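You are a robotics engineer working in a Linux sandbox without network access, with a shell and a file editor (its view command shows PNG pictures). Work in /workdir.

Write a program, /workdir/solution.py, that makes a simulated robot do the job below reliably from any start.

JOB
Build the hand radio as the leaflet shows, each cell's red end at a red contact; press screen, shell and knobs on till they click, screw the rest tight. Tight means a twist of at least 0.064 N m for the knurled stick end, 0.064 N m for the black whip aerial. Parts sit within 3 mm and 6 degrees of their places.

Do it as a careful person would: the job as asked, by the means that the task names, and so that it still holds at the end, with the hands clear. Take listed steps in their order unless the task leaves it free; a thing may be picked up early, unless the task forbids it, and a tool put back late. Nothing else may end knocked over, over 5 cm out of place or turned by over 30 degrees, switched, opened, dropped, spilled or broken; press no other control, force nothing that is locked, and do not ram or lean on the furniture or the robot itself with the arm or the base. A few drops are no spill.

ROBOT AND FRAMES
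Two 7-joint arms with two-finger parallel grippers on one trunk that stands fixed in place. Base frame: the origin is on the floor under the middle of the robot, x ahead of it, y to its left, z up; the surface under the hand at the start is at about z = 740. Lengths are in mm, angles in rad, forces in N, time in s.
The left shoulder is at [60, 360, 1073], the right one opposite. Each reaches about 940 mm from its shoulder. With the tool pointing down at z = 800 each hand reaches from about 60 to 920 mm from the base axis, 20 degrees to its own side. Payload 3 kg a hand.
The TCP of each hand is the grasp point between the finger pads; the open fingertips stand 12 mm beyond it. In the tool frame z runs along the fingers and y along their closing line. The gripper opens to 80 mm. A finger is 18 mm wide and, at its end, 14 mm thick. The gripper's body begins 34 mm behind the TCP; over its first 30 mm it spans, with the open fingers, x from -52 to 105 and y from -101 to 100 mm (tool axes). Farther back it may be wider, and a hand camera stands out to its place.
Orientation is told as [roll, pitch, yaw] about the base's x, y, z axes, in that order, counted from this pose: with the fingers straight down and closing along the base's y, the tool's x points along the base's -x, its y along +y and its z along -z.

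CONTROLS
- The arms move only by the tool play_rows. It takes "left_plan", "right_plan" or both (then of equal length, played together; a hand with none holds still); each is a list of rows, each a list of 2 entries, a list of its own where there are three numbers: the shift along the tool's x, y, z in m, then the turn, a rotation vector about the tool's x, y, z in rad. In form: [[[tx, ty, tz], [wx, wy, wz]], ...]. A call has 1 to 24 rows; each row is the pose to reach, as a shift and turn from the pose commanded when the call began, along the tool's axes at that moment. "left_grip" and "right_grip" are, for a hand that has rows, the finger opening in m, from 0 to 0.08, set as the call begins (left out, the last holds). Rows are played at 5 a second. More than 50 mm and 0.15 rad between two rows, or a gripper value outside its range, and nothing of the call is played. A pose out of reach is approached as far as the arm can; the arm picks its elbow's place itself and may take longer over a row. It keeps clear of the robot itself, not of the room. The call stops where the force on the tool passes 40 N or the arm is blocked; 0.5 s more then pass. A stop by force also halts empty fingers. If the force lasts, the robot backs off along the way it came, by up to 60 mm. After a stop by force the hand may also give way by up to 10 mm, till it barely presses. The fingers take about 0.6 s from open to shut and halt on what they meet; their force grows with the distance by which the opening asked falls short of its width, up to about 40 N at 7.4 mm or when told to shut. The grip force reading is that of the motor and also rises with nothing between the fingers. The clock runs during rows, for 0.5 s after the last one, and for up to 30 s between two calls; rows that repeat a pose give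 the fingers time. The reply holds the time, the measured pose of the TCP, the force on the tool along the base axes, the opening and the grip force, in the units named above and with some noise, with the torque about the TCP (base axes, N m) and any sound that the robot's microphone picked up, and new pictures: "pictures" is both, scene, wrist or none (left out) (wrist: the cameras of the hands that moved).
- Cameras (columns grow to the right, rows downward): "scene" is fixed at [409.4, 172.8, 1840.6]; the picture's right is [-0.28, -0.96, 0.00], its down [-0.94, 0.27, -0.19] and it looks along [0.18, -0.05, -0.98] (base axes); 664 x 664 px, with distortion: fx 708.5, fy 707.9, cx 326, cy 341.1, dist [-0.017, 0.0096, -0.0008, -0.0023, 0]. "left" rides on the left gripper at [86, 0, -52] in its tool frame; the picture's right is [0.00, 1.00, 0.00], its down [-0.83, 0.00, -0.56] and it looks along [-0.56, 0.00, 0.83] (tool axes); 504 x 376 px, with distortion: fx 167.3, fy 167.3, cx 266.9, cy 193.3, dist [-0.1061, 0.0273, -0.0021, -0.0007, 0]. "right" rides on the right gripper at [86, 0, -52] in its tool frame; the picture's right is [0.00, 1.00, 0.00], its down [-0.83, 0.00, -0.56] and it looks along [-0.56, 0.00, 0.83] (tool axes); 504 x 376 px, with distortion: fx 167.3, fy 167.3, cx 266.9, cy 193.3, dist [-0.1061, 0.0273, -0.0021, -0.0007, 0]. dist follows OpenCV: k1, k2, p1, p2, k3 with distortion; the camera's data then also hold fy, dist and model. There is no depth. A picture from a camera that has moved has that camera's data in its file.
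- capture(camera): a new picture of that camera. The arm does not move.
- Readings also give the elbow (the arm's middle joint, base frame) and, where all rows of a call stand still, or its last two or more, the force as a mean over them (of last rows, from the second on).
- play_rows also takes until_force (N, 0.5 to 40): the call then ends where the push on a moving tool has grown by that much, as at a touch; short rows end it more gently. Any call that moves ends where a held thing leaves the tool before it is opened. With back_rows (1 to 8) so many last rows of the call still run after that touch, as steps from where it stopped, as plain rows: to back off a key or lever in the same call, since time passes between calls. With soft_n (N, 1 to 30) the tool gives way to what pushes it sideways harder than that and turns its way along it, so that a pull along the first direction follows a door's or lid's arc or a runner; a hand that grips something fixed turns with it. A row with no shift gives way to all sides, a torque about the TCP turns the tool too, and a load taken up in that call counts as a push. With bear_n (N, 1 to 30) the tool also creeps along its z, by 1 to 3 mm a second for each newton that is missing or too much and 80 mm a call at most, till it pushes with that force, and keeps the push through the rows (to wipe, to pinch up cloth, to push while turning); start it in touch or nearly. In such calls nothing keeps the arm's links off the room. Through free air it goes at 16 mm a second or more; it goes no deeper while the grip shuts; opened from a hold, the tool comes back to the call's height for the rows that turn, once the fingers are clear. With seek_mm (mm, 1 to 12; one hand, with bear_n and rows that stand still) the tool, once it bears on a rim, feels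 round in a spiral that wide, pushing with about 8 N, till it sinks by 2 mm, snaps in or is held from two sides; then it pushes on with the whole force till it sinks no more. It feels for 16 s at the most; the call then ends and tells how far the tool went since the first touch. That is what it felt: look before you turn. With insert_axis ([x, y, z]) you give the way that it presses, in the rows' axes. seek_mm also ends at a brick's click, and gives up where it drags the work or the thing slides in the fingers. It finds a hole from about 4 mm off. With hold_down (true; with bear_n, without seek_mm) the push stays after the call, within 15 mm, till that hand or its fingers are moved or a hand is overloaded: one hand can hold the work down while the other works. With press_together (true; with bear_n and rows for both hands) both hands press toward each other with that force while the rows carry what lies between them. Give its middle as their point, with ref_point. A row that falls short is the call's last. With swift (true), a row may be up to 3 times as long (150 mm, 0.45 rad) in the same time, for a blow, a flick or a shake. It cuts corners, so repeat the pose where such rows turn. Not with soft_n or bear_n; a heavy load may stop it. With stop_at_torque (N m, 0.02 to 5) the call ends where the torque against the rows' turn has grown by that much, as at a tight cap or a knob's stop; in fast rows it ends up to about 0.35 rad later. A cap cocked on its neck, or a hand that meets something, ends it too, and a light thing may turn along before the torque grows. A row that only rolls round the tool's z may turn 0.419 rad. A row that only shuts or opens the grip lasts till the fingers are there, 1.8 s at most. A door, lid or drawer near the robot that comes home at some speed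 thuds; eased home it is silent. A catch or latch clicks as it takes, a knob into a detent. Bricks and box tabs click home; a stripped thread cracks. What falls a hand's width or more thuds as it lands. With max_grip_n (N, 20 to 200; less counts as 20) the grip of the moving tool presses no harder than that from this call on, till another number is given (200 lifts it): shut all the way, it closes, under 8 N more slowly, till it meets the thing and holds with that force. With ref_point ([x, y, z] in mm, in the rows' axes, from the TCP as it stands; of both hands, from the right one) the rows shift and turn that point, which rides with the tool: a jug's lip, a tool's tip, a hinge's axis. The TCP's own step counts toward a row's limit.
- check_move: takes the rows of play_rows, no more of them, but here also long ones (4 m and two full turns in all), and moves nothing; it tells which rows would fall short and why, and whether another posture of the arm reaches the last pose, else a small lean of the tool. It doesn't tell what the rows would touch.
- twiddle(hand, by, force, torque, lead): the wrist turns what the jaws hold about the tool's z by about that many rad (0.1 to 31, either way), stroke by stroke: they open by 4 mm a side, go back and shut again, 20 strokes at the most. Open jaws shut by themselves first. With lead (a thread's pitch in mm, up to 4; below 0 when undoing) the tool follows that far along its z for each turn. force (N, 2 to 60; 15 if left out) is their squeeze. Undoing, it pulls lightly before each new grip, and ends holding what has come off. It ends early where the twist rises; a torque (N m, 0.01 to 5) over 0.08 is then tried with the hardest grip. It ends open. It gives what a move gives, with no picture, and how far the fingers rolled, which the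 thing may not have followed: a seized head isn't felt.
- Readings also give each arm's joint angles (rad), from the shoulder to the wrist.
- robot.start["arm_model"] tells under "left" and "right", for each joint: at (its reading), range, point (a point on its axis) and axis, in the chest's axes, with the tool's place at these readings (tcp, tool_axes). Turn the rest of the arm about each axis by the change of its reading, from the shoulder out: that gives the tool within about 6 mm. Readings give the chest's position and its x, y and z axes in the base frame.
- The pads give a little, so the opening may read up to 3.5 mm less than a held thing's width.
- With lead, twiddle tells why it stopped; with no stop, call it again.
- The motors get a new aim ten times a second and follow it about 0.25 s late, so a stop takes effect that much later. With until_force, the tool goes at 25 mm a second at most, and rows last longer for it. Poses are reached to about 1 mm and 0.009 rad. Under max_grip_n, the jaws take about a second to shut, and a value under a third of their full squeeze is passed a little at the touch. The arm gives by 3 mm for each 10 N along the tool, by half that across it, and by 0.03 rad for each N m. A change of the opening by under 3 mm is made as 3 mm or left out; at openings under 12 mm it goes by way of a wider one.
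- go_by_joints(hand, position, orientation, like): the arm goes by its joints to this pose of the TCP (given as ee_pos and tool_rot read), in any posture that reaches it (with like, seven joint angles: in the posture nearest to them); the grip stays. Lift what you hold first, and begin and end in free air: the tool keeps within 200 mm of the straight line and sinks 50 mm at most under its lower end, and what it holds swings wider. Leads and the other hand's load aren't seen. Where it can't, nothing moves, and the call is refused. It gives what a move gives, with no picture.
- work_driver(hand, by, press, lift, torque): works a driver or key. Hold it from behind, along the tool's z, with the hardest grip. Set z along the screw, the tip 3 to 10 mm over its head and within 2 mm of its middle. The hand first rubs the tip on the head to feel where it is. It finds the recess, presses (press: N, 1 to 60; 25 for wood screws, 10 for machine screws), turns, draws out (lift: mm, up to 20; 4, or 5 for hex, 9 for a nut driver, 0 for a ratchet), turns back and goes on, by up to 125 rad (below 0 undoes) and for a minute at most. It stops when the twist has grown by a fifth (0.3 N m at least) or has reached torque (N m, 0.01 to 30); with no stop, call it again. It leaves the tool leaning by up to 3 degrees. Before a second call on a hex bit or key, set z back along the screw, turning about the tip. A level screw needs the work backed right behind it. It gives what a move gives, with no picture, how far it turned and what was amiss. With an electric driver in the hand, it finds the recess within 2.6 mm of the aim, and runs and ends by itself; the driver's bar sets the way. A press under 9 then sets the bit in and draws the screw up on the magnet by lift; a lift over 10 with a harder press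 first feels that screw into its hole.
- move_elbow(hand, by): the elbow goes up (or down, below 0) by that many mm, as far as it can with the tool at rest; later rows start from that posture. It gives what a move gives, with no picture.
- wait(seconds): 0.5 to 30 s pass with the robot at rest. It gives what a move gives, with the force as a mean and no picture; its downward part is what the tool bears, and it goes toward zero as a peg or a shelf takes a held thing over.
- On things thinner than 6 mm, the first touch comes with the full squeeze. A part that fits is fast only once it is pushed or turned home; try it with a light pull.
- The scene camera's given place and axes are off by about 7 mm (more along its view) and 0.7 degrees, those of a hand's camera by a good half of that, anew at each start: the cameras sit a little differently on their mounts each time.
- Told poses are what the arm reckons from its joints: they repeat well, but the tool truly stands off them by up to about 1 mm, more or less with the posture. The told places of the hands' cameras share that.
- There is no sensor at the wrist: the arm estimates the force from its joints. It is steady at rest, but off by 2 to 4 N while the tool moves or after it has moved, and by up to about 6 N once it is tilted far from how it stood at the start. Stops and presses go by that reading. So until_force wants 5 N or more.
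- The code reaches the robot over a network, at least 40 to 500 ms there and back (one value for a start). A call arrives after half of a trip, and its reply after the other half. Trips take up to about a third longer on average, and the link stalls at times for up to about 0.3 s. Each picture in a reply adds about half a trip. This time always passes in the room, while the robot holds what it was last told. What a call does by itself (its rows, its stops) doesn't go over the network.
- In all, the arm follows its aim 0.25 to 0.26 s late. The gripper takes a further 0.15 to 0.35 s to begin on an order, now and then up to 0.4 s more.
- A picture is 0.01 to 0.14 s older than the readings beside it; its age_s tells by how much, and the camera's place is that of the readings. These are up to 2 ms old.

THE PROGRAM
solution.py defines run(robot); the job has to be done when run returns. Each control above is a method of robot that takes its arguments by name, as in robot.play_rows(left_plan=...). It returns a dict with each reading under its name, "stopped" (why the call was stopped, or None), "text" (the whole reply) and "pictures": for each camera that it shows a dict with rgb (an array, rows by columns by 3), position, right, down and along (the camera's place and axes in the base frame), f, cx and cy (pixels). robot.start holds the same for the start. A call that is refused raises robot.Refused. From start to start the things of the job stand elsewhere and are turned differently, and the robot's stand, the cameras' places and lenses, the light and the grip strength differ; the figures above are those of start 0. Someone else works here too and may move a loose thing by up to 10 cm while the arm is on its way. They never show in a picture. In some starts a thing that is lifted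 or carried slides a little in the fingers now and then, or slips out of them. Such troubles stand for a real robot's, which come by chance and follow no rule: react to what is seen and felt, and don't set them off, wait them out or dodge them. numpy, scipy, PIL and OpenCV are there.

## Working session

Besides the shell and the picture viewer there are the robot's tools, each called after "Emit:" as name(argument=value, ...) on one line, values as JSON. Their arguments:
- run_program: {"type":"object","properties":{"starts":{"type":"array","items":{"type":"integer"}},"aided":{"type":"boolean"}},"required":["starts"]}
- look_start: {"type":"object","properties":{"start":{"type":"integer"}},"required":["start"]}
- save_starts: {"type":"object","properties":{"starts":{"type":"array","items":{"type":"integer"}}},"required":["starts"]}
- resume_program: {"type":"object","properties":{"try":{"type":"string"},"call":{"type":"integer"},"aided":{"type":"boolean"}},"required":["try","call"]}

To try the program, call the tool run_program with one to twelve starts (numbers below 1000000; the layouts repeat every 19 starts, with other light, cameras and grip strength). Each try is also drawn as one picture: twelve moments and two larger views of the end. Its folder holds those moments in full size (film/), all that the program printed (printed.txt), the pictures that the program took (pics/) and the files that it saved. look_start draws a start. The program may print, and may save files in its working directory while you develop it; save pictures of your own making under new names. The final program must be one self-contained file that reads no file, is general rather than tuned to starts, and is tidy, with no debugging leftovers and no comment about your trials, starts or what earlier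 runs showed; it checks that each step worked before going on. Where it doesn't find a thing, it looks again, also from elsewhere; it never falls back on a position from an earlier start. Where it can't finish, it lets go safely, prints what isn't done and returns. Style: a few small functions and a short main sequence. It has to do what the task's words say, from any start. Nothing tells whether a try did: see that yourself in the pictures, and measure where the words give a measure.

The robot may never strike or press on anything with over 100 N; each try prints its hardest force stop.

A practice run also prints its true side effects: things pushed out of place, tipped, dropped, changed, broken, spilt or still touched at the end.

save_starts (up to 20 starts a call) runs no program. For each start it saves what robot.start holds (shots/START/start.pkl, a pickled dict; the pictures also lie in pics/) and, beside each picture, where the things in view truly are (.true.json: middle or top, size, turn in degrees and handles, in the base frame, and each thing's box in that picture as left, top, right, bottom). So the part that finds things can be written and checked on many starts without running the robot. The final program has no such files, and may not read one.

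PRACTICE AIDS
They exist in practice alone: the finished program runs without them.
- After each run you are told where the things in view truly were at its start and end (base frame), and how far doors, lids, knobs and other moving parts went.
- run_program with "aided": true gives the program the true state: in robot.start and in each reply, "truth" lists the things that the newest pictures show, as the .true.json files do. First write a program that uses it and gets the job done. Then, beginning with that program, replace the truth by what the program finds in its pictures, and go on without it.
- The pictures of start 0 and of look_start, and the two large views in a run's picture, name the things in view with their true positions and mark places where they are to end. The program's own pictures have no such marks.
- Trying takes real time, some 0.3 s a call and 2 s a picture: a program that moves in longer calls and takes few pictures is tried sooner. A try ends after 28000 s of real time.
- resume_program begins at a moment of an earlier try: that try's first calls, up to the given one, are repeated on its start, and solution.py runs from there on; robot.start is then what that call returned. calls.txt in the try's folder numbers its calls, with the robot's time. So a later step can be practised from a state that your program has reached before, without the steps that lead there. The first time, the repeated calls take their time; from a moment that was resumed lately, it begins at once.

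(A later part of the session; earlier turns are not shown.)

Emit:
run_program(starts=[0,2,4,6,3,7,8,15,9,11])

```text
start 0: the program ran to its end; ended at 117 s after 53 calls; force stops 0; side effects: none; picture: runs/011_start0/film.png
truly, at the start (base frame, mm): round cell middle [535.0, 378.0, 749.0], turned 106.0 degrees; red stick gimbal middle [719.0, 432.0, 773.0], turned 113.0 degrees; trim pot middle [539.0, 156.0, 761.0], turned -134.0 degrees; round cell middle [639.0, 355.0, 758.0], turned -90.0 degrees; blue stick gimbal middle [898.0, 415.0, 764.0], turned -51.0 degrees; trim pot middle [614.0, 430.0, 770.0], turned 25.0 degrees; small speaker middle [778.0, 181.0, 758.0], turned -10.0 degrees; main circuit board middle [681.0, 215.0, 761.0], turned -90.0 degrees; sender module middle [867.0, 321.0, 749.0], turned -44.0 degrees; radio screen middle [790.0, 290.0, 761.0], turned -90.0 degrees; upper radio shell middle [705.0, -195.0, 769.0], turned -90.0 degrees; orange trim knob middle [602.0, 90.0, 756.0], turned -24.0 degrees; orange trim knob middle [446.0, -63.0, 747.0], turned 19.0 degrees; knurled stick end middle [534.0, 29.0, 746.0], turned -105.0 degrees; knurled stick end middle [544.0, -131.0, 746.0], turned 162.0 degrees; black whip aerial middle [805.0, -110.0, 790.0], turned -90.0 degrees
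truly, at the end (base frame, mm): round cell middle [535.0, 378.0, 749.0], turned 106.0 degrees; red stick gimbal middle [700.0, 101.0, 778.0], turned 89.0 degrees; trim pot middle [539.0, 156.0, 761.0], turned -134.0 degrees; round cell middle [639.0, 355.0, 758.0], turned -90.0 degrees; blue stick gimbal middle [898.0, 415.0, 764.0], turned -51.0 degrees; trim pot middle [614.0, 430.0, 770.0], turned 25.0 degrees; small speaker middle [778.0, 181.0, 758.0], turned -10.0 degrees; main circuit board middle [681.0, 215.0, 761.0], turned -90.0 degrees; sender module middle [867.0, 321.0, 749.0], turned -43.0 degrees; radio screen middle [790.0, 290.0, 761.0], turned -90.0 degrees; upper radio shell middle [705.0, -195.0, 769.0], turned -90.0 degrees; orange trim knob middle [602.0, 90.0, 756.0], turned -24.0 degrees; orange trim knob middle [446.0, -63.0, 747.0], turned 19.0 degrees; knurled stick end middle [532.0, -20.0, 746.0], turned -151.0 degrees; knurled stick end middle [544.0, -131.0, 746.0], turned 162.0 degrees; black whip aerial middle [805.0, -110.0, 790.0], turned -90.0 degrees

start 2: the program ran to its end; ended at 120 s after 57 calls; force stops 0; side effects: none; picture: runs/011_start2/film.png
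truly, at the start (base frame, mm): round cell middle [460.0, 391.0, 749.0], turned -130.0 degrees; red stick gimbal middle [665.0, 315.0, 773.0], turned -90.0 degrees; trim pot middle [434.0, 109.0, 761.0], turned 80.0 degrees; round cell middle [589.0, 305.0, 758.0], turned -90.0 degrees; blue stick gimbal middle [670.0, 380.0, 773.0], turned 94.0 degrees; trim pot middle [540.0, -23.0, 770.0], turned 42.0 degrees; small speaker middle [647.0, 118.0, 758.0], turned -110.0 degrees; main circuit board middle [631.0, 165.0, 761.0], turned -90.0 degrees; sender module middle [858.0, 291.0, 760.0], turned 149.0 degrees; radio screen middle [823.0, 333.0, 760.0], turned -167.0 degrees; upper radio shell middle [655.0, -245.0, 769.0], turned -90.0 degrees; orange trim knob middle [465.0, -125.0, 747.0], turned -140.0 degrees; orange trim knob middle [490.0, -393.0, 747.0], turned 56.0 degrees; knurled stick end middle [481.0, -85.0, 746.0], turned 84.0 degrees; knurled stick end middle [495.0, -271.0, 746.0], turned -86.0 degrees; black whip aerial middle [755.0, -160.0, 790.0], turned -90.0 degrees
truly, at the end (base frame, mm): round cell middle [460.0, 391.0, 749.0], turned -130.0 degrees; red stick gimbal middle [665.0, 315.0, 773.0], turned -90.0 degrees; trim pot middle [434.0, 109.0, 761.0], turned 80.0 degrees; round cell middle [590.0, 305.0, 758.0], turned -90.0 degrees; blue stick gimbal middle [650.0, -50.0, 778.0], turned 90.0 degrees; trim pot middle [540.0, -23.0, 770.0], turned 43.0 degrees; small speaker middle [647.0, 118.0, 758.0], turned -110.0 degrees; main circuit board middle [631.0, 165.0, 761.0], turned -90.0 degrees; sender module middle [858.0, 291.0, 760.0], turned 149.0 degrees; radio screen middle [823.0, 333.0, 760.0], turned -167.0 degrees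; upper radio shell middle [655.0, -245.0, 769.0], turned -90.0 degrees; orange trim knob middle [465.0, -125.0, 747.0], turned -140.0 degrees; orange trim knob middle [490.0, -393.0, 747.0], turned 56.0 degrees; knurled stick end middle [481.0, -85.0, 746.0], turned 84.0 degrees; knurled stick end middle [495.0, -271.0, 746.0], turned -86.0 degrees; black whip aerial middle [755.0, -160.0, 790.0], turned -90.0 degrees

start 4: the program ran to its end; ended at 125 s after 57 calls; force stops 0; side effects: none; picture: runs/011_start4/film.png
truly, at the start (base frame, mm): round cell middle [534.0, 281.0, 754.0], turned 3.0 degrees; red stick gimbal middle [837.0, 305.0, 773.0], turned -159.0 degrees; trim pot middle [599.0, 115.0, 770.0], turned -178.0 degrees; round cell middle [639.0, 355.0, 758.0], turned -90.0 degrees; blue stick gimbal middle [739.0, 449.0, 771.0], turned -55.0 degrees; trim pot middle [527.0, 219.0, 751.0], turned 35.0 degrees; small speaker middle [791.0, 160.0, 758.0], turned 114.0 degrees; main circuit board middle [681.0, 215.0, 761.0], turned -90.0 degrees; sender module middle [899.0, 324.0, 760.0], turned 61.0 degrees; radio screen middle [675.0, 435.0, 761.0], turned -101.0 degrees; upper radio shell middle [705.0, -195.0, 769.0], turned -90.0 degrees; orange trim knob middle [406.0, -67.0, 747.0], turned -125.0 degrees; orange trim knob middle [538.0, -75.0, 747.0], turned 54.0 degrees; knurled stick end middle [587.0, -86.0, 755.0], turned 170.0 degrees; knurled stick end middle [582.0, -141.0, 755.0], turned 118.0 degrees; black whip aerial middle [805.0, -110.0, 790.0], turned -90.0 degrees
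truly, at the end (base frame, mm): round cell middle [534.0, 281.0, 754.0], turned 3.0 degrees; red stick gimbal middle [700.0, 99.0, 778.0], turned -179.0 degrees; trim pot middle [599.0, 115.0, 770.0], turned -178.0 degrees; blue stick gimbal middle [739.0, 449.0, 771.0], turned -55.0 degrees; trim pot middle [527.0, 219.0, 751.0], turned 35.0 degrees; small speaker middle [791.0, 160.0, 758.0], turned 114.0 degrees; main circuit board middle [681.0, 215.0, 761.0], turned -90.0 degrees; sender module middle [899.0, 324.0, 760.0], turned 61.0 degrees; radio screen middle [675.0, 435.0, 761.0], turned -101.0 degrees; upper radio shell middle [705.0, -195.0, 769.0], turned -90.0 degrees; orange trim knob middle [406.0, -67.0, 747.0], turned -125.0 degrees; orange trim knob middle [538.0, -75.0, 747.0], turned 54.0 degrees; knurled stick end middle [586.0, -86.0, 755.0], turned -171.0 degrees; knurled stick end middle [582.0, -140.0, 755.0], turned 123.0 degrees; black whip aerial middle [805.0, -110.0, 790.0], turned -90.0 degrees; lower radio shell middle [700.0, 50.0, 759.0], turned -90.0 degrees

start 6: the program ran to its end; ended at 152 s after 73 calls; force stops 0; side effects: none; picture: runs/011_start6/film.png
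truly, at the start (base frame, mm): round cell middle [535.0, 214.0, 754.0], turned -166.0 degrees; red stick gimbal middle [753.0, 319.0, 773.0], turned -122.0 degrees; trim pot middle [538.0, 297.0, 761.0], turned 109.0 degrees; round cell middle [639.0, 255.0, 758.0], turned -90.0 degrees; blue stick gimbal middle [907.0, 297.0, 764.0], turned -45.0 degrees; trim pot middle [561.0, -27.0, 770.0], turned -99.0 degrees; small speaker middle [800.0, 11.0, 758.0], turned -136.0 degrees; main circuit board middle [681.0, 115.0, 761.0], turned -90.0 degrees; sender module middle [645.0, 332.0, 769.0], turned -155.0 degrees; radio screen middle [863.0, 210.0, 752.0], turned -61.0 degrees; upper radio shell middle [705.0, -295.0, 769.0], turned -90.0 degrees; orange trim knob middle [596.0, -421.0, 756.0], turned 140.0 degrees; orange trim knob middle [536.0, -201.0, 747.0], turned -98.0 degrees; knurled stick end middle [566.0, -322.0, 755.0], turned -166.0 degrees; knurled stick end middle [546.0, -353.0, 746.0], turned -158.0 degrees; black whip aerial middle [805.0, -210.0, 790.0], turned -90.0 degrees
truly, at the end (base frame, mm): round cell middle [535.0, 214.0, 754.0], turned -166.0 degrees; red stick gimbal middle [753.0, 319.0, 773.0], turned -122.0 degrees; trim pot middle [538.0, 297.0, 761.0], turned 109.0 degrees; round cell middle [639.0, 255.0, 758.0], turned -90.0 degrees; blue stick gimbal middle [700.0, -100.0, 778.0], turned -90.0 degrees; trim pot middle [561.0, -27.0, 770.0], turned -99.0 degrees; small speaker middle [800.0, 11.0, 758.0], turned -136.0 degrees; main circuit board middle [681.0, 115.0, 761.0], turned -90.0 degrees; sender module middle [645.0, 332.0, 769.0], turned -155.0 degrees; radio screen middle [863.0, 210.0, 752.0], turned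 -61.0 degrees; upper radio shell middle [705.0, -295.0, 769.0], turned -90.0 degrees; orange trim knob middle [536.0, -201.0, 747.0], turned -98.0 degrees; knurled stick end middle [566.0, -322.0, 755.0], turned -166.0 degrees; knurled stick end middle [546.0, -353.0, 746.0], turned -158.0 degrees; black whip aerial middle [805.0, -210.0, 790.0], turned -90.0 degrees; lower radio shell middle [700.0, -50.0, 759.0], turned -90.0 degrees

start 3: the program ran to its end; ended at 277 s after 78 calls; force stops 0; side effects: none; picture: runs/011_start3/film.png
truly, at the start (base frame, mm): round cell middle [501.0, 228.0, 756.0], turned -21.0 degrees; red stick gimbal middle [641.0, 281.0, 773.0], turned 55.0 degrees; trim pot middle [464.0, -89.0, 761.0], turned -160.0 degrees; round cell middle [589.0, 205.0, 758.0], turned -90.0 degrees; blue stick gimbal middle [665.0, 140.0, 773.0], turned -90.0 degrees; trim pot middle [493.0, 153.0, 761.0], turned -82.0 degrees; small speaker middle [739.0, -147.0, 758.0], turned -107.0 degrees; main circuit board middle [631.0, 65.0, 761.0], turned -90.0 degrees; sender module middle [743.0, 282.0, 769.0], turned -109.0 degrees; radio screen middle [740.0, 140.0, 761.0], turned -90.0 degrees; upper radio shell middle [655.0, -345.0, 769.0], turned -90.0 degrees; orange trim knob middle [476.0, -245.0, 747.0], turned -63.0 degrees; orange trim knob middle [529.0, -198.0, 756.0], turned 17.0 degrees; knurled stick end middle [527.0, -154.0, 755.0], turned 173.0 degrees; knurled stick end middle [522.0, -233.0, 755.0], turned 156.0 degrees; black whip aerial middle [755.0, -260.0, 790.0], turned -90.0 degrees
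truly, at the end (base frame, mm): round cell middle [500.0, 228.0, 756.0], turned -21.0 degrees; red stick gimbal middle [641.0, 281.0, 773.0], turned 55.0 degrees; trim pot middle [464.0, -89.0, 761.0], turned -160.0 degrees; round cell middle [590.0, 205.0, 758.0], turned -90.0 degrees; blue stick gimbal middle [665.0, 140.0, 773.0], turned -90.0 degrees; trim pot middle [493.0, 153.0, 761.0], turned -82.0 degrees; small speaker middle [739.0, -147.0, 758.0], turned -107.0 degrees; main circuit board middle [631.0, 65.0, 761.0], turned -90.0 degrees; sender module middle [694.0, -99.0, 774.0], turned -89.0 degrees; radio screen middle [740.0, 140.0, 761.0], turned -90.0 degrees; upper radio shell middle [655.0, -345.0, 769.0], turned -90.0 degrees; orange trim knob middle [476.0, -245.0, 747.0], turned -63.0 degrees; orange trim knob middle [529.0, -198.0, 756.0], turned 18.0 degrees; knurled stick end middle [526.0, -154.0, 755.0], turned 178.0 degrees; knurled stick end middle [521.0, -233.0, 755.0], turned 151.0 degrees; black whip aerial middle [694.0, -99.0, 828.0], turned -98.0 degrees

start 7: the program ran to its end; ended at 196 s after 75 calls; force stops 0; side effects: none; picture: runs/011_start7/film.png
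truly, at the start (base frame, mm): round cell middle [481.0, 355.0, 749.0], turned -64.0 degrees; red stick gimbal middle [779.0, 438.0, 773.0], turned 83.0 degrees; trim pot middle [567.0, 412.0, 770.0], turned 16.0 degrees; round cell middle [589.0, 355.0, 758.0], turned -90.0 degrees; blue stick gimbal middle [665.0, 290.0, 773.0], turned -90.0 degrees; trim pot middle [479.0, 131.0, 751.0], turned -147.0 degrees; small speaker middle [639.0, 168.0, 758.0], turned -42.0 degrees; main circuit board middle [631.0, 215.0, 761.0], turned -90.0 degrees; sender module middle [642.0, 452.0, 760.0], turned -3.0 degrees; radio screen middle [838.0, 324.0, 752.0], turned 10.0 degrees; upper radio shell middle [655.0, -195.0, 769.0], turned -90.0 degrees; orange trim knob middle [491.0, -145.0, 747.0], turned 138.0 degrees; orange trim knob middle [545.0, -77.0, 756.0], turned -136.0 degrees; knurled stick end middle [489.0, -208.0, 746.0], turned -81.0 degrees; knurled stick end middle [491.0, -251.0, 746.0], turned -147.0 degrees; black whip aerial middle [755.0, -110.0, 790.0], turned -90.0 degrees
truly, at the end (base frame, mm): round cell middle [481.0, 355.0, 749.0], turned -64.0 degrees; red stick gimbal middle [779.0, 438.0, 773.0], turned 83.0 degrees; trim pot middle [567.0, 412.0, 770.0], turned 16.0 degrees; round cell middle [590.0, 355.0, 758.0], turned -90.0 degrees; blue stick gimbal middle [665.0, 290.0, 773.0], turned -90.0 degrees; trim pot middle [479.0, 131.0, 751.0], turned -147.0 degrees; small speaker middle [639.0, 168.0, 758.0], turned -42.0 degrees; main circuit board middle [631.0, 215.0, 761.0], turned -90.0 degrees; sender module middle [695.0, 50.0, 774.0], turned -91.0 degrees; radio screen middle [838.0, 324.0, 752.0], turned 10.0 degrees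; upper radio shell middle [655.0, -195.0, 769.0], turned -90.0 degrees; orange trim knob middle [491.0, -145.0, 747.0], turned 138.0 degrees; orange trim knob middle [545.0, -77.0, 756.0], turned -136.0 degrees; knurled stick end middle [489.0, -208.0, 746.0], turned -81.0 degrees; knurled stick end middle [491.0, -251.0, 746.0], turned -147.0 degrees; black whip aerial middle [788.0, 28.0, 755.0], turned -168.0 degrees

start 8: the program ran to its end; ended at 130 s after 55 calls; force stops 0; side effects: none; picture: runs/011_start8/film.png
truly, at the start (base frame, mm): round cell middle [439.0, 114.0, 749.0], turned -37.0 degrees; red stick gimbal middle [628.0, 465.0, 764.0], turned -3.0 degrees; trim pot middle [496.0, 160.0, 761.0], turned -88.0 degrees; round cell middle [589.0, 305.0, 758.0], turned -90.0 degrees; blue stick gimbal middle [665.0, 240.0, 773.0], turned -90.0 degrees; trim pot middle [535.0, 73.0, 770.0], turned 118.0 degrees; small speaker middle [735.0, 24.0, 758.0], turned 162.0 degrees; main circuit board middle [631.0, 165.0, 761.0], turned -90.0 degrees; sender module middle [850.0, 347.0, 760.0], turned -15.0 degrees; radio screen middle [710.0, 376.0, 761.0], turned 163.0 degrees; upper radio shell middle [655.0, -245.0, 769.0], turned -90.0 degrees; orange trim knob middle [529.0, -21.0, 756.0], turned -156.0 degrees; orange trim knob middle [570.0, -371.0, 756.0], turned -146.0 degrees; knurled stick end middle [477.0, -107.0, 746.0], turned 70.0 degrees; knurled stick end middle [407.0, -200.0, 746.0], turned -66.0 degrees; black whip aerial middle [755.0, -160.0, 790.0], turned -90.0 degrees
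truly, at the end (base frame, mm): round cell middle [439.0, 114.0, 749.0], turned -37.0 degrees; red stick gimbal middle [628.0, 465.0, 764.0], turned -3.0 degrees; trim pot middle [496.0, 160.0, 761.0], turned -88.0 degrees; blue stick gimbal middle [665.0, 240.0, 773.0], turned -90.0 degrees; trim pot middle [692.0, 59.0, 775.0], turned 90.0 degrees; small speaker middle [735.0, 24.0, 758.0], turned 162.0 degrees; main circuit board middle [631.0, 165.0, 761.0], turned -90.0 degrees; sender module middle [850.0, 347.0, 760.0], turned -15.0 degrees; radio screen middle [710.0, 376.0, 761.0], turned 163.0 degrees; upper radio shell middle [655.0, -245.0, 769.0], turned -90.0 degrees; orange trim knob middle [529.0, -21.0, 756.0], turned -156.0 degrees; orange trim knob middle [570.0, -371.0, 756.0], turned -146.0 degrees; knurled stick end middle [477.0, -107.0, 746.0], turned 70.0 degrees; knurled stick end middle [407.0, -200.0, 746.0], turned -66.0 degrees; black whip aerial middle [755.0, -160.0, 790.0], turned -90.0 degrees; lower radio shell middle [650.0, 0.0, 759.0], turned -90.0 degrees

start 15: the program ran to its end; ended at 114 s after 55 calls; force stops 0; side effects: none; picture: runs/011_start15/film.png
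truly, at the start (base frame, mm): round cell middle [534.0, 410.0, 754.0], turned -17.0 degrees; red stick gimbal middle [794.0, 462.0, 773.0], turned -81.0 degrees; trim pot middle [536.0, 105.0, 761.0], turned 128.0 degrees; round cell middle [640.0, 475.0, 758.0], turned 68.0 degrees; blue stick gimbal middle [715.0, 340.0, 773.0], turned -90.0 degrees; trim pot middle [506.0, 250.0, 761.0], turned 153.0 degrees; small speaker middle [814.0, 283.0, 758.0], turned 87.0 degrees; main circuit board middle [681.0, 265.0, 761.0], turned -90.0 degrees; sender module middle [736.0, 468.0, 769.0], turned -137.0 degrees; radio screen middle [904.0, 393.0, 752.0], turned 54.0 degrees; upper radio shell middle [705.0, -145.0, 769.0], turned -90.0 degrees; orange trim knob middle [545.0, -239.0, 747.0], turned -94.0 degrees; orange trim knob middle [591.0, -308.0, 750.0], turned -3.0 degrees; knurled stick end middle [581.0, 43.0, 755.0], turned 28.0 degrees; knurled stick end middle [582.0, -74.0, 755.0], turned 127.0 degrees; black whip aerial middle [805.0, -60.0, 790.0], turned -90.0 degrees
truly, at the end (base frame, mm): round cell middle [534.0, 410.0, 754.0], turned -17.0 degrees; red stick gimbal middle [794.0, 462.0, 773.0], turned -81.0 degrees; trim pot middle [742.0, 158.0, 775.0], turned 90.0 degrees; round cell middle [640.0, 475.0, 758.0], turned 68.0 degrees; blue stick gimbal middle [715.0, 340.0, 773.0], turned -90.0 degrees; trim pot middle [506.0, 250.0, 761.0], turned 153.0 degrees; small speaker middle [814.0, 283.0, 758.0], turned 87.0 degrees; main circuit board middle [681.0, 265.0, 761.0], turned -90.0 degrees; sender module middle [736.0, 468.0, 769.0], turned -137.0 degrees; radio screen middle [904.0, 393.0, 752.0], turned 54.0 degrees; upper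 radio shell middle [705.0, -145.0, 769.0], turned -90.0 degrees; orange trim knob middle [545.0, -239.0, 747.0], turned -94.0 degrees; orange trim knob middle [591.0, -308.0, 750.0], turned -3.0 degrees; knurled stick end middle [581.0, 43.0, 755.0], turned 28.0 degrees; knurled stick end middle [582.0, -74.0, 755.0], turned 127.0 degrees; black whip aerial middle [805.0, -60.0, 790.0], turned -90.0 degrees

start 9: the program ran to its end; ended at 93 s after 48 calls; force stops 0; side effects: none; picture: runs/011_start9/film.png
truly, at the start (base frame, mm): round cell middle [608.0, 340.0, 758.0], turned 69.0 degrees; red stick gimbal middle [888.0, 286.0, 764.0], turned 115.0 degrees; trim pot middle [504.0, 148.0, 761.0], turned 115.0 degrees; round cell middle [639.0, 255.0, 758.0], turned -90.0 degrees; blue stick gimbal middle [715.0, 190.0, 773.0], turned -90.0 degrees; trim pot middle [606.0, -28.0, 770.0], turned 23.0 degrees; small speaker middle [787.0, 38.0, 758.0], turned 44.0 degrees; main circuit board middle [681.0, 115.0, 761.0], turned -90.0 degrees; sender module middle [837.0, 359.0, 765.0], turned 63.0 degrees; radio screen middle [661.0, 331.0, 761.0], turned -72.0 degrees; upper radio shell middle [705.0, -295.0, 769.0], turned -90.0 degrees; orange trim knob middle [614.0, -428.0, 756.0], turned -170.0 degrees; orange trim knob middle [547.0, -378.0, 747.0], turned -180.0 degrees; knurled stick end middle [480.0, -162.0, 746.0], turned -150.0 degrees; knurled stick end middle [455.0, -215.0, 746.0], turned -159.0 degrees; black whip aerial middle [805.0, -210.0, 790.0], turned -90.0 degrees
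truly, at the end (base frame, mm): round cell middle [608.0, 340.0, 758.0], turned 69.0 degrees; red stick gimbal middle [888.0, 286.0, 764.0], turned 115.0 degrees; trim pot middle [504.0, 148.0, 761.0], turned 115.0 degrees; round cell middle [640.0, 255.0, 758.0], turned -90.0 degrees; blue stick gimbal middle [715.0, 190.0, 773.0], turned -90.0 degrees; trim pot middle [606.0, -28.0, 770.0], turned 23.0 degrees; small speaker middle [787.0, 38.0, 758.0], turned 44.0 degrees; main circuit board middle [681.0, 115.0, 761.0], turned -90.0 degrees; sender module middle [837.0, 359.0, 765.0], turned 64.0 degrees; radio screen middle [661.0, 331.0, 761.0], turned -72.0 degrees; upper radio shell middle [701.0, -50.0, 781.0], turned -90.0 degrees; orange trim knob middle [614.0, -428.0, 756.0], turned -170.0 degrees; orange trim knob middle [547.0, -378.0, 747.0], turned -180.0 degrees; knurled stick end middle [480.0, -162.0, 746.0], turned -150.0 degrees; black whip aerial middle [805.0, -210.0, 790.0], turned -90.0 degrees; lower radio shell middle [701.0, -50.0, 759.0], turned -90.0 degrees

start 11: the program ran to its end; ended at 147 s after 74 calls; force stops 0; side effects: none; picture: runs/011_start11/film.png
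truly, at the start (base frame, mm): round cell middle [433.0, 180.0, 749.0], turned 99.0 degrees; red stick gimbal middle [649.0, 328.0, 773.0], turned -173.0 degrees; trim pot middle [540.0, -67.0, 770.0], turned 125.0 degrees; round cell middle [589.0, 255.0, 758.0], turned -90.0 degrees; blue stick gimbal middle [665.0, 190.0, 773.0], turned -90.0 degrees; trim pot middle [526.0, 9.0, 770.0], turned 158.0 degrees; small speaker middle [756.0, 100.0, 758.0], turned 97.0 degrees; main circuit board middle [631.0, 115.0, 761.0], turned -90.0 degrees; sender module middle [858.0, 185.0, 760.0], turned -21.0 degrees; radio screen middle [747.0, 326.0, 761.0], turned 136.0 degrees; upper radio shell middle [655.0, -295.0, 769.0], turned -90.0 degrees; orange trim knob middle [446.0, -173.0, 747.0], turned -16.0 degrees; orange trim knob middle [421.0, -239.0, 747.0], turned 105.0 degrees; knurled stick end middle [473.0, -49.0, 746.0], turned 131.0 degrees; knurled stick end middle [527.0, -205.0, 755.0], turned 47.0 degrees; black whip aerial middle [755.0, -210.0, 790.0], turned -90.0 degrees
truly, at the end (base frame, mm): round cell middle [433.0, 180.0, 749.0], turned 99.0 degrees; red stick gimbal middle [649.0, 328.0, 773.0], turned -173.0 degrees; trim pot middle [540.0, -67.0, 770.0], turned 125.0 degrees; round cell middle [590.0, 255.0, 758.0], turned -90.0 degrees; blue stick gimbal middle [665.0, 190.0, 773.0], turned -90.0 degrees; trim pot middle [693.0, 8.0, 775.0], turned 90.0 degrees; small speaker middle [756.0, 100.0, 758.0], turned 97.0 degrees; main circuit board middle [631.0, 115.0, 761.0], turned -90.0 degrees; sender module middle [858.0, 185.0, 760.0], turned -21.0 degrees; radio screen middle [747.0, 326.0, 761.0], turned 136.0 degrees; upper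 radio shell middle [651.0, -50.0, 781.0], turned -90.0 degrees; orange trim knob middle [446.0, -173.0, 747.0], turned -16.0 degrees; orange trim knob middle [421.0, -239.0, 747.0], turned 105.0 degrees; knurled stick end middle [473.0, -49.0, 746.0], turned 131.0 degrees; knurled stick end middle [527.0, -204.0, 755.0], turned 108.0 degrees; black whip aerial middle [755.0, -210.0, 790.0], turned -90.0 degrees
```

```bash
cd /workdir; for s in 0 2 4 6 8 15; do echo == $s; grep -v '^  [0-9]' runs/011_start$s/trace.txt | grep -v "CHECK\|settle\|at grip\|tune\|gripped" | tail -n +1 | cut -c1-170 | tail -22; done
```

```text
== 0
#34 plan red gimbal left 1.05 [ 0.   0.  20.5] 1.41e-06 1.41e-06 2.11e-08
#36 pick red gimbal left stroke 22 drift [ 0.28 -0.18 -0.07] 0.628
#41 aim [-0.13  0.15 -0.01] 0.87 in hand (array([-0.72,  0.28, -0.49]), array([-7., -2.,  6.]), 0.64)
#44 down [-0.07 -0.53 -0.96] [-1.   0.   4.8] w 43.5  []
#45 push [-0.17 -0.33 -0.96] [-0.4 -0.4  6.3] w 43.5  []
#49 route 240 -0.625 10
#50 posture left [-0.45  0.08  0.47 -0.03 -0.53  0.08  0.34]
#52 posture left [-0.54  0.12  0.45  0.02 -0.93 -0.03  0.66]
#53 locate stick end 0.219 [534.65  29.44 745.84] 28.2 1.57
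#53 bore [] []
#53 Traceback (most recent call last):
  File "solution.py", line 13, in run
    try: m.fit_part(seat,arms); devrun.save(px,(arms,seats),'done'+seat.kind.name)
         ~~~~~~~~~~^^^^^^^^^^^
  File "/workdir/src/g_job.py", line 184, in fit_part
    locate(part, arms)  # DEV
    ~~~~~~^^^^^^^^^^^^
  File "/workdir/src/g_job.py", line 60, in locate
    pickle.dump((part.T, [(v.picture, v.camera, v.tool, v.opening) for v in views]), open(f"bore_{kind.name[0]}{PX.n}.pkl", "wb"))  # DEV
                                                        ^^^^^^^^^
AttributeError: 'View' object has no attribute 'opening'

== 2
#34 locate blue gimbal 0.594 [669.81 380.1  773.16] 0.564 0
#34 plan blue gimbal left 1.02 [ 0.  -0.  20.5] 1.41e-06 1.41e-06 3.65e-08
#36 pick blue gimbal left stroke 22 drift [ 0.31  0.05 -0.03] 0.539
#41 aim [ 0.37 -0.16  0.09] 0.923 in hand (array([-1.13,  0.19, -0.05]), array([-8.,  5., -1.]), 0.55)
#44 down [ 0.18 -0.46  6.66] [0.4 0.4 0. ] w 43.2  the force on the tool changed by as much as was asked; the c []
#45 seek [-0.32  0.34 -0.34] [ 0.6 -0.5 -0.3] w 43.2  it sank and bears again, or is held from two sides; the comm ['the left tool went since the first touch: [-0.5, 0.5,
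#47 push [ 0.18 -0.06 -0.44] [-2.9  2.1  7.4] w 43.2  []
#54 posture right [-0.39 -0.01  0.32 -0.07 -0.6   0.12  0.45]
#57 locate stick end 0.43 [481.19 -84.17 746.62] 1.15 1.57
#57 bore [] [0.57]
#57 Traceback (most recent call last):
  File "solution.py", line 13, in run
    try: m.fit_part(seat,arms); devrun.save(px,(arms,seats),'done'+seat.kind.name)
         ~~~~~~~~~~^^^^^^^^^^^
  File "/workdir/src/g_job.py", line 184, in fit_part
    locate(part, arms)  # DEV
    ~~~~~~^^^^^^^^^^^^
  File "/workdir/src/g_job.py", line 60, in locate
    pickle.dump((part.T, [(v.picture, v.camera, v.tool, v.opening) for v in views]), open(f"bore_{kind.name[0]}{PX.n}.pkl", "wb"))  # DEV
                                                        ^^^^^^^^^
AttributeError: 'View' object has no attribute 'opening'

== 4
#34 locate red gimbal 0.445 [836.73 305.7  772.27] 1.29 0
#34 plan red gimbal left 1.04 [-0.   0.  20.5] 1.41e-06 1.41e-06 2.58e-08
#36 pick red gimbal left stroke 16 drift [-0.   -0.95 -0.07] 0.545
#41 aim [0.39 0.16 0.03] 0.793 in hand (array([-1.15,  0.15,  0.67]), array([  2.,   6., -13.]), 0.57)
#44 down [ 0.41 -0.04  6.16] [ 1.4 -2.2 -0.3] w 43.5  the force on the tool changed by as much as was asked; the c []
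#45 seek [ 0.21 -1.24  0.06] [ 0.3 -1.4  0.7] w 43.5  it sank and bears again, or is held from two sides; the comm ['the left tool went since the first touch: [-0.5, -0.9
#47 push [ 0.31 -1.34 -0.14] [-3.1  0.6  8.2] w 43.5  []
#56 posture right [-0.45  0.2   0.3   0.01 -1.54 -0.01  1.19]
#57 locate stick end 0.352 [585.39 -85.2  754.61] 5.03 1.57
#57 bore [] [0.59]
#57 Traceback (most recent call last):
  File "solution.py", line 13, in run
    try: m.fit_part(seat,arms); devrun.save(px,(arms,seats),'done'+seat.kind.name)
         ~~~~~~~~~~^^^^^^^^^^^
  File "/workdir/src/g_job.py", line 184, in fit_part
    locate(part, arms)  # DEV
    ~~~~~~^^^^^^^^^^^^
  File "/workdir/src/g_job.py", line 60, in locate
    pickle.dump((part.T, [(v.picture, v.camera, v.tool, v.opening) for v in views]), open(f"bore_{kind.name[0]}{PX.n}.pkl", "wb"))  # DEV
                                                        ^^^^^^^^^
AttributeError: 'View' object has no attribute 'opening'

== 6
#51 posture left [-0.44  0.06  0.32  0.05 -0.82 -0.07  0.63]
#52 locate blue gimbal 0.328 [460.15   9.88 763.44] 0.374 1.41e-06
#52 plan blue gimbal right 1.06 [ 0.  -0.  20.5] 2e-06 1.41e-06 2.11e-08
#56 pick blue gimbal right stroke 22 drift [-0.3   0.02 -0.04] 0.601
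#61 aim [-0.04 -0.08  0.05] 0.905 in hand (array([-0.93,  0.28,  0.06]), array([ 1., -1.,  4.]), 0.59)
#64 down [ 0.16  0.22 -0.11] [ 0.6 -0.4  0.7] w 43.6 : the force on the tool changed by as much as was asked; the  []
#65 push [ 0.36  0.32 -0.21] [ 0.2 -1.4  7.8] w 43.6  []
#72 posture right [-0.7   0.13  0.61  0.04 -0.76 -0.1   0.54]
#73 locate stick end 0.365 [ 566.03 -321.64  754.76] 0.59 1.57
#73 bore [] [0.82]
#73 Traceback (most recent call last):
  File "solution.py", line 13, in run
    try: m.fit_part(seat,arms); devrun.save(px,(arms,seats),'done'+seat.kind.name)
         ~~~~~~~~~~^^^^^^^^^^^
  File "/workdir/src/g_job.py", line 184, in fit_part
    locate(part, arms)  # DEV
    ~~~~~~^^^^^^^^^^^^
  File "/workdir/src/g_job.py", line 60, in locate
    pickle.dump((part.T, [(v.picture, v.camera, v.tool, v.opening) for v in views]), open(f"bore_{kind.name[0]}{PX.n}.pkl", "wb"))  # DEV
                                                        ^^^^^^^^^
AttributeError: 'View' object has no attribute 'opening'

== 8
#33 posture left [-0.47  0.09  0.39 -0.   -0.85  0.01  0.61]
#34 locate pot 0.591 [534.94  73.08 770.05] 0.286 3.65e-08
#34 plan pot right 0.574 [ 0.   0.  21.8] 1.41e-06 1.42e-06 6.32e-08
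#38 pick pot right stroke 22 drift [-0.14 -0.32 -0.02] 0.723
#43 aim [-0.28 -0.02  0.06] 0.859 in hand (array([-0.72,  0.13, -0.26]), array([ 6., -1.,  2.]), 0.6)
#46 down [ 0.43 -0.08  0.33] [ 0.  -0.3  1.2] w 17.1 : the force on the tool changed by as much as was asked; the  []
#47 push [0.53 0.02 0.23] [-1.3 -3.1  7.6] w 17.1  []
#54 posture right [-0.46  0.08  0.4   0.03 -0.7  -0.06  0.5 ]
#55 locate knob 0.293 [528.53 -21.21 756.16] 1.26 0
#55 bore [] [ 0.02 -0.03]
#55 Traceback (most recent call last):
  File "solution.py", line 13, in run
    try: m.fit_part(seat,arms); devrun.save(px,(arms,seats),'done'+seat.kind.name)
         ~~~~~~~~~~^^^^^^^^^^^
  File "/workdir/src/g_job.py", line 184, in fit_part
    locate(part, arms)  # DEV
    ~~~~~~^^^^^^^^^^^^
  File "/workdir/src/g_job.py", line 60, in locate
    pickle.dump((part.T, [(v.picture, v.camera, v.tool, v.opening) for v in views]), open(f"bore_{kind.name[0]}{PX.n}.pkl", "wb"))  # DEV
                                                        ^^^^^^^^^
AttributeError: 'View' object has no attribute 'opening'

== 15
#34 locate pot 0.578 [536.36 105.32 760.97] 0.646 1.49e-08
#34 plan pot left 0.631 [ 0.   0.  23.8] 1.41e-06 1.41e-06 4.47e-08
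#36 pick pot left stroke 22 drift [ 0.02  0.5  -0.  ] 0.614
#40 posture left [-0.41  0.08  0.52 -0.02 -0.52  0.07  0.28]
#41 aim [0.3  0.23 0.02] 0.757 in hand (array([-1.36,  0.18,  0.7 ]), array([-4.,  3., -1.]), 0.53)
#44 down [0.2  0.   0.41] [-1.7 -0.9  1.7] w 17  the force on the tool changed by as much as was asked; the c []
#45 push [ 0.3  -0.2   0.31] [-4.1  0.   7.3] w 17  []
#54 posture right [-0.79  0.3   0.57  0.1  -1.98 -0.26  1.48]
#55 locate knob 0.379 [ 544.8  -239.11  747.08] 0.823 0
#55 bore [] [-0.    0.03]
#55 Traceback (most recent call last):
  File "solution.py", line 13, in run
    try: m.fit_part(seat,arms); devrun.save(px,(arms,seats),'done'+seat.kind.name)
         ~~~~~~~~~~^^^^^^^^^^^
  File "/workdir/src/g_job.py", line 184, in fit_part
    locate(part, arms)  # DEV
    ~~~~~~^^^^^^^^^^^^
  File "/workdir/src/g_job.py", line 60, in locate
    pickle.dump((part.T, [(v.picture, v.camera, v.tool, v.opening) for v in views]), open(f"bore_{kind.name[0]}{PX.n}.pkl", "wb"))  # DEV
                                                        ^^^^^^^^^
AttributeError: 'View' object has no attribute 'opening'
```

```bash
cd /workdir && for s in 3 7 9 11; do echo == $s; grep -v '^  [0-9]' runs/011_start$s/trace.txt | grep -v "settle\|at grip\|tune" | tail -n +1 | cut -c1-290 | tail -22; done
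```

```text
== 3
#49 CHECKPOINT donesender wall 161.1 cpu 8.87
#54 posture right [-0.53  0.16  0.67 -0.01 -0.63  0.01  0.35]
#55 locate aerial 0.365 [ 753.36 -260.18  788.96] 5.87 0.0254
#55 plan aerial right 0.194 [-0.  0. 60.] 0.0254 1.41e-06 4.21e-08
#56 posture right [-0.56  0.17  0.72 -0.04 -0.66  0.14  0.35]
#57 pick aerial right stroke 22 drift [ 1.64 -0.28  0.01] 0.535
#59 gripped 12 of 12.6 (array([ 0.42,  0.  , -0.8 ]), array([-23.,  14.,   0.]), 0.41)
#61 posture right [-0.62  0.18  0.77 -0.04 -0.64  0.13  0.35]
#62 aim [0.1  0.49 0.03] 0.821 in hand (array([ 0.87,  0.5 , -1.15]), array([-13.,  13.,   1.]), 0.44)
#62 CHECKPOINT hoveraerial wall 203.1 cpu 10.8
#65 down [-0.24  0.    2.88] [-0.5  1.2  1.7] w 12 : the force on the tool changed by as much as was asked; the  []
#66 seek [ 2.06 -0.2   1.78] [-0.2  1.9  5. ] w 12.2  ['the right tool went since the first touch: [2.0, -0.4, -0.7]']
#68 push [ 2.36 -0.1   1.78] [-0.6  0.   5.6] w 12.2  []
#70 twiddle [1.16 0.   1.88] [0.2 1.  0.4] w 20.4  ['fingers rolled: 6.999', 'strokes: 3']
#70 torque [-0.15, 0.0, 0.0] None
#71 twiddle [0.36 0.2  1.68] [-0.6  0.2  1.2] w 21.2  ['fingers rolled: 6.999', 'strokes: 4']
#71 torque [-0.12, -0.07, 0.01] None
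#72 twiddle [0.56 0.6  1.08] [-1.1  0.6  1.1] w 20.4  ['fingers rolled: 6.999', 'strokes: 4']
#72 torque [-0.2, -0.13, 0.11] None
#73 twiddle [-0.64  0.    1.08] [-1.1  1.7  0.9] w 21.2 o the torque asked for ['fingers rolled: 3.857', 'strokes: 4']
#73 torque [-0.27, -0.16, -0.05] the twist at the wrist rose to the torque asked for
#78 CHECKPOINT doneaerial wall 470.0 cpu 11
== 7
#34 locate sender 0.372 [641.82 452.14 760.06] 0.582 0
#34 plan sender left 0.616 [ 0.  -0.  23.8] 1.41e-06 1.42e-06 6.14e-08
#36 pick sender left stroke 22 drift [-0.2   0.09 -0.01] 0.725
#38 gripped 15.3 of 15.6 (array([-0.43,  0.18,  0.64]), array([ -4., -12.,  10.]), 0.55)
#41 aim [ 0.01 -0.02  0.04] 0.847 in hand (array([0.42, 0.14, 0.01]), array([ -1., -12.,   7.]), 0.51)
#41 CHECKPOINT hoversender wall 126.1 cpu 7.91
#44 down [ 0.46 -0.17  0.45] [1.  1.4 0.7] w 15.3  the force on the tool changed by as much as was asked; the c []
#45 push [ 0.56 -0.37  0.35] [-1.8  2.9  8.1] w 15.3  []
#49 CHECKPOINT donesender wall 146.7 cpu 7.95
#54 posture right [-0.52  0.18  0.7   0.03 -0.81 -0.11  0.41]
#55 locate aerial 0.368 [ 754.78 -109.93  789.36] 4.77 0.0259
#55 plan aerial right 0.188 [-0. -0. 60.] 0.0259 1.42e-06 6.14e-08
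#57 pick aerial right stroke 22 drift [-2.6  -0.24  0.01] 0.614
#59 gripped 11.9 of 12.6 (array([ 1.87,  0.99, -0.22]), array([15., 11.,  2.]), 0.58)
#62 aim [-0.22 -0.62  0.  ] 0.878 in hand (array([ 1.61, -0.08,  0.32]), array([11.,  7.,  1.]), 0.45)
#62 CHECKPOINT hoveraerial wall 185.3 cpu 9.66
#65 down [-0.44  0.3   9.3 ] [ 1.  -1.1  2. ] w 11.9 : the force on the tool changed by as much as was asked; the  []
#66 seek [-1.14 -1.2   9.2 ] [1.5 1.5 4.2] w 11.9  ['the right tool went since the first touch: [-1.2, -1.5, 0.0]']
#68 push [-0.04 -1.    9.1 ] [-0.1 -1.7  4.4] w 11.9  []
#70 twiddle [-0.84 -0.5   6.6 ] [-0.2 -1.3  1.4] w 0  ['fingers rolled: 1.047', 'strokes: 1']
#70 torque [0.12, 0.0, 0.24] the grip shut on nothing
#75 CHECKPOINT doneaerial wall 259.9 cpu 9.74
== 9
#32 locate upper shell 0.756 [ 704.69 -294.99  768.63] 0.6 9.31e-08
#32 plan upper shell right 0.619 [20.8 -0.  37.8] 1.42e-06 1.41e-06 3.33e-08
#34 pick upper shell right stroke 22 drift [ 0.38 -0.09 -0.06] 0.875
#36 gripped 19.5 of 19.4 (array([-0.12,  0.22, -0.39]), array([-2.,  0., -0.]), 0.81)
#39 aim [0. 0. 0.] 0 in hand (array([-0.19,  0.12, -0.98]), array([-2., -2.,  2.]), 0.81)
#39 CHECKPOINT hoverupper shell wall 108.0 cpu 7.6
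#42 down [ 0.64 -0.42  0.34] [0.6 0.9 1.5] w 19.5 ): the force on the tool changed by as much as was asked; the []
#43 push [ 0.34 -0.12 -0.96] [-9.8 -5.3 28.2] w 19.5  ['heard: snap']
#44 push [ 0.64 -0.02 -1.06] [-11.   -5.8  30.2] w 19.5  []
#48 CHECKPOINT doneupper shell wall 138.1 cpu 7.65
== 11
#58 gripped 19.6 of 19.4 (array([-0.21, -0.21, -0.1 ]), array([-5., -1.,  1.]), 0.81)
#61 aim [0. 0. 0.] 0 in hand (array([-0.23,  0.03, -0.06]), array([-4.,  1., -0.]), 0.79)
#61 CHECKPOINT hoverupper shell wall 173.2 cpu 10.1
#64 down [ 0.57 -0.8   1.22] [ 1.5 -0.4  1.2] w 19.6 ): the force on the tool changed by as much as was asked; the []
#65 push [ 0.57 -0.5   0.02] [-10.8  -7.1  29.9] w 19.6  ['heard: snap']
#66 push [ 0.87 -0.3  -0.08] [-8.1 -6.3 29.1] w 19.6  []
#70 CHECKPOINT doneupper shell wall 197.5 cpu 10.2
#73 posture right [-0.75  0.12  0.54  0.11 -1.15 -0.2   0.86]
#74 locate knob 0.455 [ 446.18 -172.67  747.8 ] 1.31 0
#74 bore [] [-0.03  0.12]
#74 Traceback (most recent call last):
  File "solution.py", line 13, in run
    try: m.fit_part(seat,arms); devrun.save(px,(arms,seats),'done'+seat.kind.name)
         ~~~~~~~~~~^^^^^^^^^^^
  File "/workdir/src/g_job.py", line 184, in fit_part
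    locate(part, arms)  # DEV
    ~~~~~~^^^^^^^^^^^^
  File "/workdir/src/g_job.py", line 60, in locate
    pickle.dump((part.T, [(v.picture, v.camera, v.tool, v.opening) for v in views]), open(f"bore_{kind.name[0]}{PX.n}.pkl", "wb"))  # DEV
                                                        ^^^^^^^^^
AttributeError: 'View' object has no attribute 'opening'
```

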